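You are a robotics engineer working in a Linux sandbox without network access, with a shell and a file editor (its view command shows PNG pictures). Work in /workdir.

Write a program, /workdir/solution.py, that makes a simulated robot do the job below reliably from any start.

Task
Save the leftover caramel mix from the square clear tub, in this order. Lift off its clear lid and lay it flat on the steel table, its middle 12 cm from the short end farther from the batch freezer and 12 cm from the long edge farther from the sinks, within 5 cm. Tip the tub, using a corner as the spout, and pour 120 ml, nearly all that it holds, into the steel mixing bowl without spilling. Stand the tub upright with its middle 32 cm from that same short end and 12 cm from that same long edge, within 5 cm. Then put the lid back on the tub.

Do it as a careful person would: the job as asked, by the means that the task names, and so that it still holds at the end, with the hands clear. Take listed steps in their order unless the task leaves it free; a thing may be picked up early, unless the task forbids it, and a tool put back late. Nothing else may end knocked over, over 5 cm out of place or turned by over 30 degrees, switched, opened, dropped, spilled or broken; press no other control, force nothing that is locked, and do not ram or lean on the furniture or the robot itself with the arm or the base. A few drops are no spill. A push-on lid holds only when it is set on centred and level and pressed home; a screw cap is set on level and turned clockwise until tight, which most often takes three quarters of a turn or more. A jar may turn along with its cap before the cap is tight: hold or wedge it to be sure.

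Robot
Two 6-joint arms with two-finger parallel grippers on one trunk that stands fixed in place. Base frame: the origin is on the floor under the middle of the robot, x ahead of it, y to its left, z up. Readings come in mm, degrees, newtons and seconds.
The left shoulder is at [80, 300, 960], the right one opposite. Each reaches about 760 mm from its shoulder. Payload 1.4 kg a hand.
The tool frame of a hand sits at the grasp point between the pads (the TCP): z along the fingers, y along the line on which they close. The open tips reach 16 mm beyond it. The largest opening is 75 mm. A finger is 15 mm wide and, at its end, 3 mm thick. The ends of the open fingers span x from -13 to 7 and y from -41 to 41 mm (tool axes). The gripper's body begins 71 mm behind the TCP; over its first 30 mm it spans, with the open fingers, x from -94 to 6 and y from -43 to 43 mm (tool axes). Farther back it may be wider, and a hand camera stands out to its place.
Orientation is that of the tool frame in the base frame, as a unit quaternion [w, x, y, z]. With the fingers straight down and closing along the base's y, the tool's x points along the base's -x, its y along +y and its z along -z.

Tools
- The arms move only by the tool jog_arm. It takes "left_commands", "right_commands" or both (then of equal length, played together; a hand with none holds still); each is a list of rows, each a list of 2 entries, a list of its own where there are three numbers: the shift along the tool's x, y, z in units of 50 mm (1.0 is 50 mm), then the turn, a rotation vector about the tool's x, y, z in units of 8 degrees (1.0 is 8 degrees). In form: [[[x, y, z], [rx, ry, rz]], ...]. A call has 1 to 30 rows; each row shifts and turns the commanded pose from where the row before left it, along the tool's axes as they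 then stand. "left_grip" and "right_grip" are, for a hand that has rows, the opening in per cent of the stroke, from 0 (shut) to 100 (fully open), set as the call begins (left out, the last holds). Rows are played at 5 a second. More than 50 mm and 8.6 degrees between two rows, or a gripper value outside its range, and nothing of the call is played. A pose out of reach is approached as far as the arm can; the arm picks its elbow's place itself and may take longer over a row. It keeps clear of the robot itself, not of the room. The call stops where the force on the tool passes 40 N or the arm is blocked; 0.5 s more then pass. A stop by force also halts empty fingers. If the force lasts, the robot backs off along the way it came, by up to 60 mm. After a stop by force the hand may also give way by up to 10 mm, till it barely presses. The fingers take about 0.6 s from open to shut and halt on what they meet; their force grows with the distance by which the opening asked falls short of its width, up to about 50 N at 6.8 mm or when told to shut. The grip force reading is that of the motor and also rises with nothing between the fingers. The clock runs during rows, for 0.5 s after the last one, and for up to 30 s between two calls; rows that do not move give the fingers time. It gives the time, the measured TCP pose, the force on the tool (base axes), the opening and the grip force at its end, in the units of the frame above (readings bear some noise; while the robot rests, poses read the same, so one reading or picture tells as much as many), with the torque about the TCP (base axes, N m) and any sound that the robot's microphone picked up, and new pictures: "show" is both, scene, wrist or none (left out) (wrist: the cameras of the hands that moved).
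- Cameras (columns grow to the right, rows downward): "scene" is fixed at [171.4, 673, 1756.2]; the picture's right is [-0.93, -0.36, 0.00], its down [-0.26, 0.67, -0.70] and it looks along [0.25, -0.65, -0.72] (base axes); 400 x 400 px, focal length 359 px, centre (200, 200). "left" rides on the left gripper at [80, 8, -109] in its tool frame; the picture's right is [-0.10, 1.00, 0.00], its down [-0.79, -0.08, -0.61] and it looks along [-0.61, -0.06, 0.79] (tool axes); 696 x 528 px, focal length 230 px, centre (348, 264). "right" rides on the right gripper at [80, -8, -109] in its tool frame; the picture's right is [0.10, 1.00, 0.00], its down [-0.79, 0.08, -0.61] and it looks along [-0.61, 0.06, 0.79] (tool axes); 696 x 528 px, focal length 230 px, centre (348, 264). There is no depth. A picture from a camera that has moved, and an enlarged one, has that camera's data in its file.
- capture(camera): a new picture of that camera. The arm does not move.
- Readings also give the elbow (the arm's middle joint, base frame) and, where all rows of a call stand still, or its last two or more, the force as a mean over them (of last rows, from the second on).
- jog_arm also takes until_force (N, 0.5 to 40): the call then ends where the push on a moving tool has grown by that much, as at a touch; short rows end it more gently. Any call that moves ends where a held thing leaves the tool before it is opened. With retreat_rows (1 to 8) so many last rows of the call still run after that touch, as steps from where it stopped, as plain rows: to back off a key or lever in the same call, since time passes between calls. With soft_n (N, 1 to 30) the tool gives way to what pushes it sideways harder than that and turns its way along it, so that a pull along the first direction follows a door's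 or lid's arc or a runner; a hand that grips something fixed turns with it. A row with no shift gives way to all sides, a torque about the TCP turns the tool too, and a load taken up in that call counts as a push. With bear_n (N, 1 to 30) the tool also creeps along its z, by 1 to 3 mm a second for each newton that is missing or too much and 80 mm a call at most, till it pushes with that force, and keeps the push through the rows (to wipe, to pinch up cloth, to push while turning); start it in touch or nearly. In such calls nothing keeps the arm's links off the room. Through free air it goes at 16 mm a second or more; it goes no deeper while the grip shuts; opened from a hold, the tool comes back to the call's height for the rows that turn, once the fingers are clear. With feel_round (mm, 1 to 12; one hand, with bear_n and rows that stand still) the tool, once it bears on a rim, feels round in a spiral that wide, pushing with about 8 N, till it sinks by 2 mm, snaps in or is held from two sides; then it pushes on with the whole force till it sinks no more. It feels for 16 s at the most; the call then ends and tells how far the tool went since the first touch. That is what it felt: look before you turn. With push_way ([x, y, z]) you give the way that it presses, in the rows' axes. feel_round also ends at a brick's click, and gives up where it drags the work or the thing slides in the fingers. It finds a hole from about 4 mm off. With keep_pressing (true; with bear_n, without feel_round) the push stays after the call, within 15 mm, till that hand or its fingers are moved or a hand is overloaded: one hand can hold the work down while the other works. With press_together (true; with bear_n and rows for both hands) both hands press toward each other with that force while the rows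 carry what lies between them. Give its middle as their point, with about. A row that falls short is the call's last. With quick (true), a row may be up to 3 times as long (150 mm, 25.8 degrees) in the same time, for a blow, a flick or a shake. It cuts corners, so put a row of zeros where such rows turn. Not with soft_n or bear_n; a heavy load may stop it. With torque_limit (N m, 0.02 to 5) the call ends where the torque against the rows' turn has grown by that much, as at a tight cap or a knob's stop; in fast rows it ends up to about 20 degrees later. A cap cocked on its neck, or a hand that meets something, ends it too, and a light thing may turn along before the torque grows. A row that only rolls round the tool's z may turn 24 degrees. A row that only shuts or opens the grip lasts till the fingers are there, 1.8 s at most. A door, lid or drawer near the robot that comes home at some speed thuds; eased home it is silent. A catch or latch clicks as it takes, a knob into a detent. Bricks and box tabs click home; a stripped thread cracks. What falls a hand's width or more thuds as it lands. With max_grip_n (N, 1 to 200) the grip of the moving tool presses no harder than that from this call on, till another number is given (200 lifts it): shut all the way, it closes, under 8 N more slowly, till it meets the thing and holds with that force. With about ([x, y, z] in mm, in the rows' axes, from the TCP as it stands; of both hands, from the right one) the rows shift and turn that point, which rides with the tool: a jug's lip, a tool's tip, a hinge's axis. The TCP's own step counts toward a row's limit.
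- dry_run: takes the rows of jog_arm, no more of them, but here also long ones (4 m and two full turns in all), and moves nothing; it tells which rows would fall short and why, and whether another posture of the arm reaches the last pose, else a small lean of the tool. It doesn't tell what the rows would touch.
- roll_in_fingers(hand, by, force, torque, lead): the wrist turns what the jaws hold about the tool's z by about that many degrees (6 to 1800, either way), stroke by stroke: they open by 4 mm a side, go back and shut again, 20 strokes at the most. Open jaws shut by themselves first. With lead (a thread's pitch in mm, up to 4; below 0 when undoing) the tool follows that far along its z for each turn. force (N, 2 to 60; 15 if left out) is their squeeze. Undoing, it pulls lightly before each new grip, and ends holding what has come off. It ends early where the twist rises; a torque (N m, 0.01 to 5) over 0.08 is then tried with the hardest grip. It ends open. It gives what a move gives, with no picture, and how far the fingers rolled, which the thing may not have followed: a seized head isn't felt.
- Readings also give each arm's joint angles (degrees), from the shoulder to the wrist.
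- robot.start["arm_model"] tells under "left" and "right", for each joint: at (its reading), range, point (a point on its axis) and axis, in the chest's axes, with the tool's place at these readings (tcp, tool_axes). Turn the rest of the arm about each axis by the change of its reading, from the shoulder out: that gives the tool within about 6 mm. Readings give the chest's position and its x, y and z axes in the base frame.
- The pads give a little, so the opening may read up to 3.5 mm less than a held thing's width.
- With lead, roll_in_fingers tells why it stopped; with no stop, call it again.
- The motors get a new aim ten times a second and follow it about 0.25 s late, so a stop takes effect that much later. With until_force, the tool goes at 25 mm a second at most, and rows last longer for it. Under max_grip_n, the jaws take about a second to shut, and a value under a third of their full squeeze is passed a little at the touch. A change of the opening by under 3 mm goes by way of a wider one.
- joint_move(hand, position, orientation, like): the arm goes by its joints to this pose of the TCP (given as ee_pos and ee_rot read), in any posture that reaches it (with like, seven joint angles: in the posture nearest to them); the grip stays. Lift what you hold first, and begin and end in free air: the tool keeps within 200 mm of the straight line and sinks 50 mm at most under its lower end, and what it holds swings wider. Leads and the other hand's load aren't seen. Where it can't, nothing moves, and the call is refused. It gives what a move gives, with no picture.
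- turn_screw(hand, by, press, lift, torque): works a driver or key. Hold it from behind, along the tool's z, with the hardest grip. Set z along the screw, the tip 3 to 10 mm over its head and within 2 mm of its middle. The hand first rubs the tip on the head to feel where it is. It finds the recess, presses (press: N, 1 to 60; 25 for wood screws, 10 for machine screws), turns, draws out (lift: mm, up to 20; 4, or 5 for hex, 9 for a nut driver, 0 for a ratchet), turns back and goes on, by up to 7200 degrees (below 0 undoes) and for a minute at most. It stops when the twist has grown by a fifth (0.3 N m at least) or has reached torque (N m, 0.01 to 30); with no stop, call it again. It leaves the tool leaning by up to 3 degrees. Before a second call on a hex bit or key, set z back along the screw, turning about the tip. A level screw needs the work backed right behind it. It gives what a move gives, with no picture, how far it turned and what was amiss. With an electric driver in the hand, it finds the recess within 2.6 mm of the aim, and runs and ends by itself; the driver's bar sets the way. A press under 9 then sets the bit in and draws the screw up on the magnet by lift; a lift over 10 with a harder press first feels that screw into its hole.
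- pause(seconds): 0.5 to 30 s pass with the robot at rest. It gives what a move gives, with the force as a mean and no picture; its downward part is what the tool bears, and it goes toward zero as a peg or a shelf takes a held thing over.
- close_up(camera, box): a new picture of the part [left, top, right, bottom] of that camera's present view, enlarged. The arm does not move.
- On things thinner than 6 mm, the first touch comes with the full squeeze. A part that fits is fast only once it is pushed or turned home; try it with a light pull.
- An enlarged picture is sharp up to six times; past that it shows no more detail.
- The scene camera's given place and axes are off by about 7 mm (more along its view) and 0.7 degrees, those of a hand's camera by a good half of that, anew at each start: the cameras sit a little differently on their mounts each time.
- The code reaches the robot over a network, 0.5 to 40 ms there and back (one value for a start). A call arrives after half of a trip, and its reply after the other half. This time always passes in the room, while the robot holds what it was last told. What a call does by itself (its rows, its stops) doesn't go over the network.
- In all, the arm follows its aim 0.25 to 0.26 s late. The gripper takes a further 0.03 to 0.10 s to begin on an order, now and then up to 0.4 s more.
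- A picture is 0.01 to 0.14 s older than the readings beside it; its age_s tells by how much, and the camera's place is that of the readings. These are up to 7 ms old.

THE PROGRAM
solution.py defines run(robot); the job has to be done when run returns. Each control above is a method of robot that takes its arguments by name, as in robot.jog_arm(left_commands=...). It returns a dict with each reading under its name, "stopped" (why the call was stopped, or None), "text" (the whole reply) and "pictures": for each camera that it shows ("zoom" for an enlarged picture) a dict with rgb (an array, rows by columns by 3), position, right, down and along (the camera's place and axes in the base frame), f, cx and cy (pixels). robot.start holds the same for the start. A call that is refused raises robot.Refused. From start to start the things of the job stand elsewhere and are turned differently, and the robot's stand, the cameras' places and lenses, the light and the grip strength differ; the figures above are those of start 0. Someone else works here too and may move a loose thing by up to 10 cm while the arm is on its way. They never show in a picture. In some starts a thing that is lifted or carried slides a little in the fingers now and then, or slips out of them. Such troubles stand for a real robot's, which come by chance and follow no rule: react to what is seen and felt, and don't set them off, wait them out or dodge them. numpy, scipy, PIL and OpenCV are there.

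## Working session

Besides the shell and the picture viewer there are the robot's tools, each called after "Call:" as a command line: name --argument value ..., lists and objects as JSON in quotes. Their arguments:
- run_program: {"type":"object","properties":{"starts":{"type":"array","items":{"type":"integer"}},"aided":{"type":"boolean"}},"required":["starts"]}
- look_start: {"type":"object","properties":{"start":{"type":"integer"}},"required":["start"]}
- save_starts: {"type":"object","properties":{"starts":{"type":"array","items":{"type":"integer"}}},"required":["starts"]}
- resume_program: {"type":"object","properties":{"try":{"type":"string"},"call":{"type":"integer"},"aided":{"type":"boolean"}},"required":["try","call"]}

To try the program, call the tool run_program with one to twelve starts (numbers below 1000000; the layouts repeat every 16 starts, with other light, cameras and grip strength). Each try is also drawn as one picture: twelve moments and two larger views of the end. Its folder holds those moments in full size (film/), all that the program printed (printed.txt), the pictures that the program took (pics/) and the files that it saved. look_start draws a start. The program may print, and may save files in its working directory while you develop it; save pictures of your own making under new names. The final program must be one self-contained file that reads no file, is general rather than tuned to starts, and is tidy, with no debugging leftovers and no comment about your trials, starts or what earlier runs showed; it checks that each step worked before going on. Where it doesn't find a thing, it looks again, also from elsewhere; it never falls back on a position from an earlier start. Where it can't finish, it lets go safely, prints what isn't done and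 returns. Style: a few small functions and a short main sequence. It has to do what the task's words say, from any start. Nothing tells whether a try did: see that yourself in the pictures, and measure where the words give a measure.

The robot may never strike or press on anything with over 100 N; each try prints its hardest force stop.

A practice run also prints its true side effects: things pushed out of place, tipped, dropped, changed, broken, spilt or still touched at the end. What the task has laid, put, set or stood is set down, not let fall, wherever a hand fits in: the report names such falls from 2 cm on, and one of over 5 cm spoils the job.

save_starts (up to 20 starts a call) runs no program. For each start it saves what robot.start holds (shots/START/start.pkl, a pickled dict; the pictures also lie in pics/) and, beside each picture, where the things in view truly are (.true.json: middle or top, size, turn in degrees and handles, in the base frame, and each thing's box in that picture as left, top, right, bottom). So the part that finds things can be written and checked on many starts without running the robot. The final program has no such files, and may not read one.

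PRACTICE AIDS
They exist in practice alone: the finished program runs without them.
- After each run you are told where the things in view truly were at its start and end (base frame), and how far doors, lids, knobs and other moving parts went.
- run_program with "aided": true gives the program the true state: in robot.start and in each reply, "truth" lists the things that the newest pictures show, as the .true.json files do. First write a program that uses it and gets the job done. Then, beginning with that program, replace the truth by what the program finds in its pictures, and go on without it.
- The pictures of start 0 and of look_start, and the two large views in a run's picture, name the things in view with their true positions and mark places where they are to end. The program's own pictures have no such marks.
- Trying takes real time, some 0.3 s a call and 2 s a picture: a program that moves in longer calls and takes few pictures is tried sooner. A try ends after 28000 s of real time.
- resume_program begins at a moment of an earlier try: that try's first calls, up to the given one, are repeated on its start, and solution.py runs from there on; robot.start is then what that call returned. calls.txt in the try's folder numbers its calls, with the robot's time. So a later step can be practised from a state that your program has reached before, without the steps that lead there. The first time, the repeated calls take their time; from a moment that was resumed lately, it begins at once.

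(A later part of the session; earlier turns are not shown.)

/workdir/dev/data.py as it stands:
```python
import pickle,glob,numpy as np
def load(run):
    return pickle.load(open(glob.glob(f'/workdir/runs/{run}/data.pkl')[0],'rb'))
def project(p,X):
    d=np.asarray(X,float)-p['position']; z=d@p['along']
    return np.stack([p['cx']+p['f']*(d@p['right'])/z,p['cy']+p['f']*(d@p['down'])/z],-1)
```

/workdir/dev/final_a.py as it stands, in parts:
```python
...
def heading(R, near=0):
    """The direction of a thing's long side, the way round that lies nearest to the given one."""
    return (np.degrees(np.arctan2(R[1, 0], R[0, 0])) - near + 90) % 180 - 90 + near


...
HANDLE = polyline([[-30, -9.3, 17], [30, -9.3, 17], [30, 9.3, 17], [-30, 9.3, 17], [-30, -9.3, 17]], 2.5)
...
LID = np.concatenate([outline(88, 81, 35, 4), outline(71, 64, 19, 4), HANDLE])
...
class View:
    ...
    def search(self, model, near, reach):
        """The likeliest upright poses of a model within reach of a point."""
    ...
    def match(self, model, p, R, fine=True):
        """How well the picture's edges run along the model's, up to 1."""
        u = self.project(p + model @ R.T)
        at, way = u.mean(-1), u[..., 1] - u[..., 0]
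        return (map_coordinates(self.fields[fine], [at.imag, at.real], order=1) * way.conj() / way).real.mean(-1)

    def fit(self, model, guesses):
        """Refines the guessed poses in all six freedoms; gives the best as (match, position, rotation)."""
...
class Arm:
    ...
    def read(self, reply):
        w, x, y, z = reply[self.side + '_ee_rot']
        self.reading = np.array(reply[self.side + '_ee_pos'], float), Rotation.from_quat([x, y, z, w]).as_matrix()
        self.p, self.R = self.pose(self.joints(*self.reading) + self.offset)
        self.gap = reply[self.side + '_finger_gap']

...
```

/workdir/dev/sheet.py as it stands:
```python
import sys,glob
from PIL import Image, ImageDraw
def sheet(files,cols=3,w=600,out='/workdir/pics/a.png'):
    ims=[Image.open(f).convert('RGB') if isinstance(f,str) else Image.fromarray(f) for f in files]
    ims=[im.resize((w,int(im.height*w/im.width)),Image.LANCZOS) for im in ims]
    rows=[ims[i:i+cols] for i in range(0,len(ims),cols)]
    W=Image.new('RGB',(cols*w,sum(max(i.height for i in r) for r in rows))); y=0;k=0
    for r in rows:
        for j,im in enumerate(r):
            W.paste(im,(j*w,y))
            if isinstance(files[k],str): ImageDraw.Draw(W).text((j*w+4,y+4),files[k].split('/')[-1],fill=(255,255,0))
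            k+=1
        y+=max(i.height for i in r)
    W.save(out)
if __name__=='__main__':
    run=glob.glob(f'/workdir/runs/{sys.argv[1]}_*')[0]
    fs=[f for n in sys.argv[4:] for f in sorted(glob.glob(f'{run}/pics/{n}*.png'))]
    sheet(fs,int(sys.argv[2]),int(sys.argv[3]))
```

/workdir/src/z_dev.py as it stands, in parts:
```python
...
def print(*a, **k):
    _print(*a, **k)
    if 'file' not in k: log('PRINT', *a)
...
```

```bash
cd /workdir && cat -n src/d_steps.py | sed -n 260,560p
```

```text
   260	    pool = arm.p + arm.R @ pinch.R.T @ (np.r_[(pinch.half - 35) * [1, -1], 15] - pinch.p)
   261	    return FULL * (arm.view().caramel_area(pool) / 7450) ** 1.4
   262	
   263	
   264	def stand_tub(pinch, goal, bowl):
   265	    """Stands the held tub as near to the goal as the arm reaches, turned so that the other hand can put the lid on."""
   266	    arm = pinch.arm
   267	    for shift in sorted(itertools.product(range(-200, 101, 10), range(-150, 41, 10), [0]), key=np.linalg.norm):
   268	        frames = [(goal + shift, turn('z', azimuth)) for azimuth in range(-40, 75, 5)]
   269	        options = [(abs(heading(frame[1] @ turn('z', 90 * pinch.quarter), -20) + 20) - 2 * room, k)
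   270	                   for k, frame in enumerate(frames) for room in [pinch.room(frame, bowl)] if room > 4]
   271	        if options and apart(goal + shift, bowl) > 235:
   272	            break
   273	    else:
   274	        raise Trouble("the tub's place is out of reach")
   275	    pose = pinch.at(frames[min(options)[1]])
   276	    arm.move(*arm.raised(pose, 160))
   277	    arm.lower(*pose)
   278	    arm.let_go()
   279	    return goal + shift
   280	
   281	
   282	# ---------------------------------------------------------------- the job
   283	
   284	def first_sight(view, model, near):
   285	    return view.fit(model, view.search(model, np.array([*near, TABLE]), 220))[1]
   286	
   287	
   288	class Job:
   289	    """The steps. Each one looks, acts, and returns whether it then sees its work done.
   290	
   291	    Places are kept as the left camera sees them; the right one sees them shifted by self.shift.
   292	    """
   293	
   294	    def __init__(self, robot):
   295	        self.left, self.right = Arm(robot, 'left'), Arm(robot, 'right')
   296	        self.tub = self.lid = self.bowl = self.corner = self.pinch = None
   297	        self.shift, self.caramel, self.asides = np.zeros(3), FULL, itertools.cycle((0, 8, -8))
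   298	
   299	    def survey(self):
   300	        """find the tub, the bowl and the table's corner"""
   301	        for arm in (self.left, self.right):
   302	            if arm.p[2] < TABLE + 80:
   303	                arm.move(np.r_[arm.p[0] - 15, arm.p[1], TABLE + 80])
   304	            arm.posture(PARK)
   305	        aside = next(self.asides)
   306	        self.bowl = first_sight(self.right.look_around(aside)[1], BOWL, RIGHT_AREA)
   307	        self.right.posture(PARK)
   308	        views = self.left.look_around(aside)
   309	        self.tub = find(self.left, 'tub', CLOSED_TUB, first_sight(views[2], CLOSED_TUB, LEFT_AREA))
   310	        self.corner = table_corner(views, self.tub[0])
   311	        self.lid = self.tub[0] + SEAT, self.tub[1]
   312	        return True
   313	
   314	    @property
   315	    def tub_model(self):
   316	        return FULL_TUB if self.caramel > FULL / 2 else RIM
   317	
   318	    def find_lid(self):
   319	        tub = self.tub[0]
   320	        self.lid = find(self.left, 'lid', LID, self.lid[0], tub + [0, 170, 0], self.corner + LID_PLACE, tub + SEAT,
   321	                        plausible=lambda p: apart(p, tub) < 130 if on_tub(p) else apart(p, tub) > 100)
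   322	        if on_tub(self.lid[0]):
   323	            self.tub = self.lid[0] - SEAT, self.lid[1]
   324	
   325	    def find_tub(self):
   326	        near = np.r_[self.tub[0][:2], self.corner[2]]
   327	        self.tub = find(self.left, 'tub', self.tub_model, near, near - [0, 150, 0])
   328	
   329	    def move_lid(self, goal):
   330	        """Sets the lid down at a pose, still holding it. If it slips, it will be looked for on the table first."""
   331	        lid, self.lid = self.lid, (np.r_[self.lid[0][:2], self.corner[2]], self.lid[1])
   332	        put_lid(self.left, goal, take_lid(self.left, lid, goal, self.tub[0]))
   333	
   334	    def lid_to_table(self):
   335	        goal = self.corner + LID_PLACE
   336	        goal = goal + away(goal, self.tub[0], 190, 30), np.eye(3)
   337	        self.move_lid(goal)
   338	        self.lid = goal
   339	        self.left.let_go()
   340	        self.find_lid()
   341	
   342	    def lay_lid(self):
   343	        """lay the lid at its place on the table"""
   344	        self.find_lid()
   345	        self.lid_to_table()
   346	        return not on_tub(self.lid[0]) and apart(self.lid[0], self.corner + LID_PLACE) < 38
   347	
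   348	    def slide(self, by, angle):
   349	        """Slides the tub with the left hand, or else with the right one."""
   350	        if not slide_tub(self.left, self.tub_model, self.tub, by, angle, self.bowl - self.shift):
   351	            self.left.posture(PARK)
   352	            tub = find(self.right, 'tub', self.tub_model, self.tub[0] + self.shift)
   353	            if not slide_tub(self.right, self.tub_model, tub, by, angle, self.bowl):
   354	                raise Trouble('the tub is out of reach')
   355	            self.right.posture(PARK)
   356	        self.tub = self.tub[0] + by, self.tub[1]
   357	
   358	    def make_room(self, tub):
   359	        """Slides the tub by as little as lets the right hand take it and pour."""
   360	        moves = itertools.product(range(-120, 61, 20), range(0, 161, 20), range(-30, 31, 15))
   361	        for x, y, angle in sorted(moves, key=lambda move: np.linalg.norm(np.multiply(move, [1, 1, 2]))):
   362	            by, R = np.array([x, y, 0]), turn('z', angle) @ tub[1]
   363	            free = self.tub[0][0] + x > self.corner[0] + 75 and apart(self.tub[0] + by, self.lid[0]) > 195
   364	            if free and all(pouring_pinch(self.right, (tub[0] + by + margin, R), self.bowl)
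   365	                            for margin in ([0, -25, 0], [15, -10, 0])):
   366	                return self.slide(by, angle)
   367	        raise Trouble('there is no place from which the tub can be poured')
   368	
   369	    def pour(self):
   370	        """Tips the held tub farther each time, by what the pool in it shows, until the rest is small."""
   371	        pinch, tilt = self.pinch, 79.5
   372	        self.bowl, aim = hold_over_bowl(pinch, self.bowl)
   373	        while self.caramel > MOST_REST and tilt < 100 and self.right.room(pinch.pouring(*aim, tilt)) > 0:
   374	            tip(pinch, aim, tilt)
   375	            self.caramel = caramel_left(pinch)
   376	            tilt += np.clip(7 * (np.cbrt(self.caramel) - np.cbrt(REST)), 2, 8)
   377	        self.right.follow([pinch.pouring(*aim, t) for t in (25, 10)], step=20, turn_step=5)
   378	
   379	    def empty_tub(self):
   380	        """pour the caramel into the bowl"""
   381	        if self.caramel <= MOST_REST:
   382	            return True
   383	        self.find_tub()
   384	        check = watch(self.left, self.tub)
   385	        self.bowl = find(self.right, 'bowl', BOWL, self.bowl, self.tub[0] - [0, 300, 0])[0]
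   386	        tub = find(self.right, 'tub', self.tub_model, np.r_[self.tub[0][:2], self.bowl[2]])
   387	        check()
   388	        self.shift, self.bowl[2] = np.clip(tub[0] - self.tub[0], -45, 45), tub[0][2]
   389	        self.pinch = pouring_pinch(self.right, tub, self.bowl)
   390	        if not self.pinch:
   391	            self.right.posture(PARK)
   392	            self.make_room(tub)
   393	            return False
   394	        self.bowl[2] = take_tub(self.pinch, self.tub_model, tub)[0][2]
   395	        check()
   396	        lift_tub(self.right)
   397	        self.pour()
   398	        if self.caramel > MOST_REST:
   399	            raise Trouble(f'about {self.caramel:.0f} ml are still in the tub')
   400	        return True
   401	
   402	    def tub_in_place(self):
   403	        self.find_tub()
   404	        return apart(self.tub[0], self.corner + TUB_PLACE) < 30 and -55 < heading(self.tub[1], -20) < 15
   405	
   406	    def place_tub(self):
   407	        """stand the tub at its place"""
   408	        goal = self.corner + TUB_PLACE
   409	        if self.right.picked:
   410	            place = stand_tub(self.pinch, np.r_[(goal + self.shift)[:2], self.bowl[2]], self.bowl)
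   411	            self.tub = place - self.shift, self.tub[1]
   412	            self.right.posture(PARK)
   413	        else:
   414	            self.find_tub()
   415	            angle = heading(self.tub[1], -20)
   416	            self.slide(goal - self.tub[0], np.clip(angle, -40, 0) - angle)
   417	        return self.tub_in_place()
   418	
   419	    def close_tub(self):
   420	        """put the lid back on the tub"""
   421	        self.find_lid()
   422	        if on_tub(self.lid[0]):
   423	            self.lid_to_table()
   424	        if not (self.tub_in_place() or self.place_tub()):
   425	            return False
   426	        check = watch(self.right, (self.tub[0] + self.shift, self.tub[1]))
   427	        seat = self.tub[0] + SEAT, self.tub[1]
   428	        self.move_lid(seat)
   429	        check()
   430	        self.lid = seat
   431	        seat_lid(self.left)
   432	        self.left.let_go()
   433	        self.find_lid()
   434	        seated = on_tub(self.lid[0]) and lid_offset(self.left, self.tub) < 3.5
   435	        return seated and apart(self.tub[0], self.corner + TUB_PLACE) < 42
   436	
   437	    def attempt(self, step):
   438	        """Repeats a step until it is seen to be done; after any trouble the hands first let go and withdraw."""
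   439	        for _ in range(6):
   440	            try:
   441	                if step():
   442	                    return True
   443	            except (Trouble, self.left.robot.Refused) as trouble:
   444	                print(f'Trouble: {trouble}')
   445	                self.withdraw()
   446	        return False
   447	
   448	    def withdraw(self):
   449	        for arm in sorted((self.left, self.right), key=lambda arm: not arm.picked):
   450	            try:
   451	                arm.withdraw()
   452	            except (Trouble, arm.robot.Refused) as trouble:
   453	                print(f'Trouble while withdrawing: {trouble}')
   454	
   455	
   456	def run(robot):
   457	    job = Job(robot)
   458	    steps = [job.survey, job.lay_lid, job.empty_tub, job.place_tub, job.close_tub]
   459	    while steps and job.attempt(steps[0]):
   460	        steps.pop(0)
   461	    job.withdraw()
   462	    print('Not done: ' + '; '.join(step.__doc__ for step in steps) if steps else 'Done.')
```

```bash
cd /workdir && cat dev/off.py && cat dev/t40.py && cat dev/t30.py && cat dev/t26.py && cat dev/show.sh && ls -d tries/* 2>/dev/null | tail -30; ls
```

```text
import sys,time,glob,pickle
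for f in ('a_head','b_see','c_arm','d_steps'): exec(open(f'/workdir/src/{f}.py').read())
from data import load
from lay import layouts
np.set_printoptions(precision=1,suppress=True,linewidth=190)
class Fake(Arm):
    def __init__(s,side):
        s.side=side; s.sign=1 if side=='left' else -1; s.shoulder=np.array([60,300*s.sign,960.]); s.offset=np.zeros(6)
        class E: position=np.array([80,8*s.sign,-109.])
        s.eye=E
def V(d):
    v=View(d['pic']); v.position,v.axes=d['position'],d['axes']; return v
def part(v,m,p,R):
    f=blur(edge_field(v.layers,1.2),0.7*v.f/np.linalg.norm(p-v.position)); return v.match(m,p,R,f)
def enh(rgb,gain=6):
    g=rgb.astype(np.float32); return np.clip(128+gain*(cv2.GaussianBlur(g,(0,0),0.8)-cv2.GaussianBlur(g,(0,0),7)),0,255).astype(np.uint8)
def dots(img,v,m,p,R,c=(255,0,0)):
    for u in v.project(p+m.mean(1)@R.T): cv2.circle(img,(int(round(u.real)),int(round(u.imag))),1,c,-1)
    return img
from sheet import sheet
exec(open('off.py').read())
import json
from PIL import Image
def pic(run,n):
    f=f'/workdir/runs/{run}/pics/{n}_zoom'; j=json.load(open(f+'.json')); j['rgb']=np.array(Image.open(f+'.png').convert('RGB')); return j
ims=[]; CASES=[]
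for run,n,true in (('026_start208',243,(556,340)),('026_start208',228,(556,340)),('026_start219',216,(557,338))):
    true=np.array([*true,890.]); best=None
    for pitch in range(-6,7,2):
      for roll in (-4,0,4):
        v=View(pic(run,n)); W=spin([roll,pitch,0]); v.axes=W@v.axes
        f=v.fit(LID,v.search(LID,true,40)[:3])
        if best is None or f[0]>best[0][0]: best=f,v
    (s,p,R),v=best; R0=turn('z',heading(R)); 
    if R[:,0]@R0[:,0]<0: R=R@turn('z',180)
    v.carry((p,R),(true,R0)); thing=(true+[2,-1,1],R0); CASES.append((v,thing))
    print(run,n,'level fit',round(s,2))
    for gs in ([thing],v.search(LID,thing[0],110)):
        m,p,R=v.fit(LID,gs); print('    ',round(m,2),'handle',round(v.match(HANDLE,p,R),2),p-true,round(heading(R)))
    ims.append(dots(v.rgb.copy(),v,LID,p,R))
pickle.dump(CASES,open('cases208.pkl','wb')); sheet(ims,3,600)
exec(open('/workdir/dev/off.py').read())
class J(Job):
    def __init__(s,l):
        s.left,s.right=Fake('left'),Fake('right'); s.tub=(l['tub'],turn('z',l['yaw'])); s.bowl=l['bowl'].copy(); s.corner=l['corner']; s.lid=(l['corner']+LID_PLACE,np.eye(3))
    def slide(s,by,angle):
        mv=lambda f:(f[0]+by,turn('z',angle)@f[1])
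        print('   slide',by,angle,[round(max(min(c.room(c.frame(s.tub),s.bowl),c.room(mv(c.frame(s.tub)),s.bowl)) for c in pinches(a,Pinch.SLIDING))) for a in (s.left,s.right)])
for l in layouts():
    j=J(l); t=time.time(); c=pouring_pinch(j.right,j.tub,j.bowl); print(l['s'],c is not None)
    if not c: j.make_room(j.tub); print('   ',round(time.time()-t,1),'s')
exec(open('off.py').read())
a=Fake('right')
BODYPTS=np.array([*itertools.product(np.arange(6,-71,-19),(-43,43),(-71,-86,-101,-130)),(90,-20,-109),(90,20,-109)])
def gapto(c,fr,bowl):
    P=np.concatenate([p+BODYPTS@R.T for p,R in (c.at(fr,0,o) for o in (0,15,30,45,65))])-bowl
    return np.hypot(np.maximum(np.hypot(P[:,0],P[:,1])-130,0),np.maximum(P[:,2]-125,0)).min()
for l in layouts():
    tub=(l['tub'],turn('z',l['yaw'])); c=pouring_pinch(a,tub,l['bowl'])
    opts=[(k,round(gapto(q,q.frame(tub),l['bowl'])),round(min(a.room(q.at(q.frame(tub)),q.at(q.frame(tub),0,65),q.at(q.frame(tub),80,110)),10))) for k,q in enumerate(pinches(a,Pinch.LIFTING))]
    print(l['s'],round(apart(l['tub'],l['bowl'])),None if c is None else round(gapto(c,c.frame(tub),l['bowl'])),[o for o in opts if o[2]>3])
#!/bin/bash
# usage: show.sh run [pattern]
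for d in /workdir/runs/$1*; do echo "== $(basename $d)"; grep -v '^\[[ 0-9.]*\]    [lr] ' $d/log.txt | grep -E "${2:-.}" | sed -E 's/ \| steel.*t[0-9]+//; s/ +/ /g' | cut -c1-${3:-170}; done
dev
pics
runs
shots
solution.py
src
start0
```

```bash
cd /workdir/dev && cat data.py lay.py && ls ../runs | tr '\n' ' ' && cat > t41.py <<'E'
exec(open('off.py').read())
C=pickle.load(open('cases208.pkl','rb'))
for v,thing in C[1:]:
    print('cam',v.position-thing[0])
    for g in [thing]+v.search(LID,thing[0],110):
        m,p,R=v.fit(LID,[g]); print('  guess',g[0]-thing[0],round(heading(g[1])),'->',round(m,2),round(v.match(HANDLE,p,R),2),p-thing[0],round(heading(R)))
E
python t41.py
```

```text
import pickle,glob,numpy as np
def load(run):
    return pickle.load(open(glob.glob(f'/workdir/runs/{run}/data.pkl')[0],'rb'))
def project(p,X):
    d=np.asarray(X,float)-p['position']; z=d@p['along']
    return np.stack([p['cx']+p['f']*(d@p['right'])/z,p['cy']+p['f']*(d@p['down'])/z],-1)
import json,glob,numpy as np
def layouts():
    out=[]
    for s in range(16):
        K={}
        for f in glob.glob(f'/workdir/shots/{s}/**/*.true.json',recursive=True):
            j=json.load(open(f)); j=j['things'] if isinstance(j,dict) and 'things' in j else j
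            for t in j: K[t['name']]=t
        e=K['prep table front edge']['top']
        out.append(dict(s=s,corner=np.array([e[0]-124,e[1]+555,890.]),tub=np.array(K['clear tub']['centre'][:2]+[890.]),yaw=K['clear tub']['yaw'],bowl=np.array(K['steel mixing bowl']['centre'][:2]+[890.]),K=K))
    return out
if __name__=='__main__':
    for l in layouts():
        G=l['corner']+[120,-320,0]
        print(l['s'],'corner',l['corner'][:2],'tub',l['tub'][:2],l['yaw'],'bowl',l['bowl'][:2],'d',round(np.linalg.norm(l['tub']-l['bowl'])),'goal',G[:2],'tub-goal',(l['tub']-G)[:2],'tub-corner',(l['tub']-l['corner'])[:2],'bowl-corner',(l['bowl']-l['corner'])[:2])
002_start1 003_start0 004_start0 005_start0 006_start0 007_start0 008_start0 008_start8 009_start0 009_start1 009_start5 009_start8 010_start0 011_start0 012_start0 013_start0 014_start0 015_start0 016_start0 016_start1 016_start13 016_start14 016_start15 016_start2 016_start3 016_start4 016_start6 016_start7 016_start8 016_start9 017_start2 018_start0 018_start1 018_start12 018_start14 018_start3 018_start4 018_start8 018_start9 019_start0 019_start12 019_start4 019_start8 020_start2 020_start4 020_start5 020_start8 021_start5 022_start0 022_start1 022_start3 022_start6 022_start7 022_start9 023_start10 023_start11 023_start12 023_start13 023_start14 023_start15 024_start100 024_start101 024_start102 024_start103 024_start104 024_start105 024_start106 024_start107 024_start108 024_start109 024_start110 024_start111 025_start10 025_start5 026_start208 026_start209 026_start210 026_start211 026_start212 026_start213 026_start214 026_start215 026_start216 026_start217 026_start218 026_start219 027_start208 027_start212 027_start213 027_start216 027_start217 cam [-199.3   14.   129. ]
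  guess [0. 0. 0.] -1 -> 0.49 0.55 [-1.2  0.8 -1.8] -1
  guess [-4.  0.  0.] 0 -> 0.48 0.55 [-0.8  0.7 -2. ] -2
  guess [ -4. -16.   0.] 0 -> 0.32 0.31 [ -1.7 -16.9  -1.4] -1
  guess [100. -78.   0.] -76 -> 0.62 0.85 [144.2 -70.4 -10.2] -63
  guess [-20.   0.   0.] 0 -> 0.38 0.44 [-16.5   1.3  -1. ] -1
  guess [ 90. -72.   0.] -88 -> 0.62 0.85 [144.8 -70.2 -10.4] -64
  guess [ 98. -64.   0.] -72 -> 0.71 0.87 [177.4 -88.3 -18. ] -57
cam [-202.     7.7  128.4]
  guess [0. 0. 0.] -1 -> 0.54 0.52 [-2.4  1.  -0.5] 0
  guess [-2.  2.  0.] 0 -> 0.54 0.53 [-2.3  1.  -0.7] 0
  guess [-20.   2.   0.] 0 -> 0.43 0.46 [-16.3   1.4   0. ] -1
  guess [ 96. -74.   0.] -84 -> 0.59 0.83 [137.8 -70.6  -8.6] -66
  guess [14.  2.  0.] 0 -> 0.45 0.4 [10.9  0.6 -2.5] -1
  guess [ -2. -16.   0.] 0 -> 0.35 0.28 [ -2.6 -16.6  -0.7] 0
  guess [-30.   2.   0.] 0 -> 0.43 0.45 [-16.3   1.4  -0. ] 0
```

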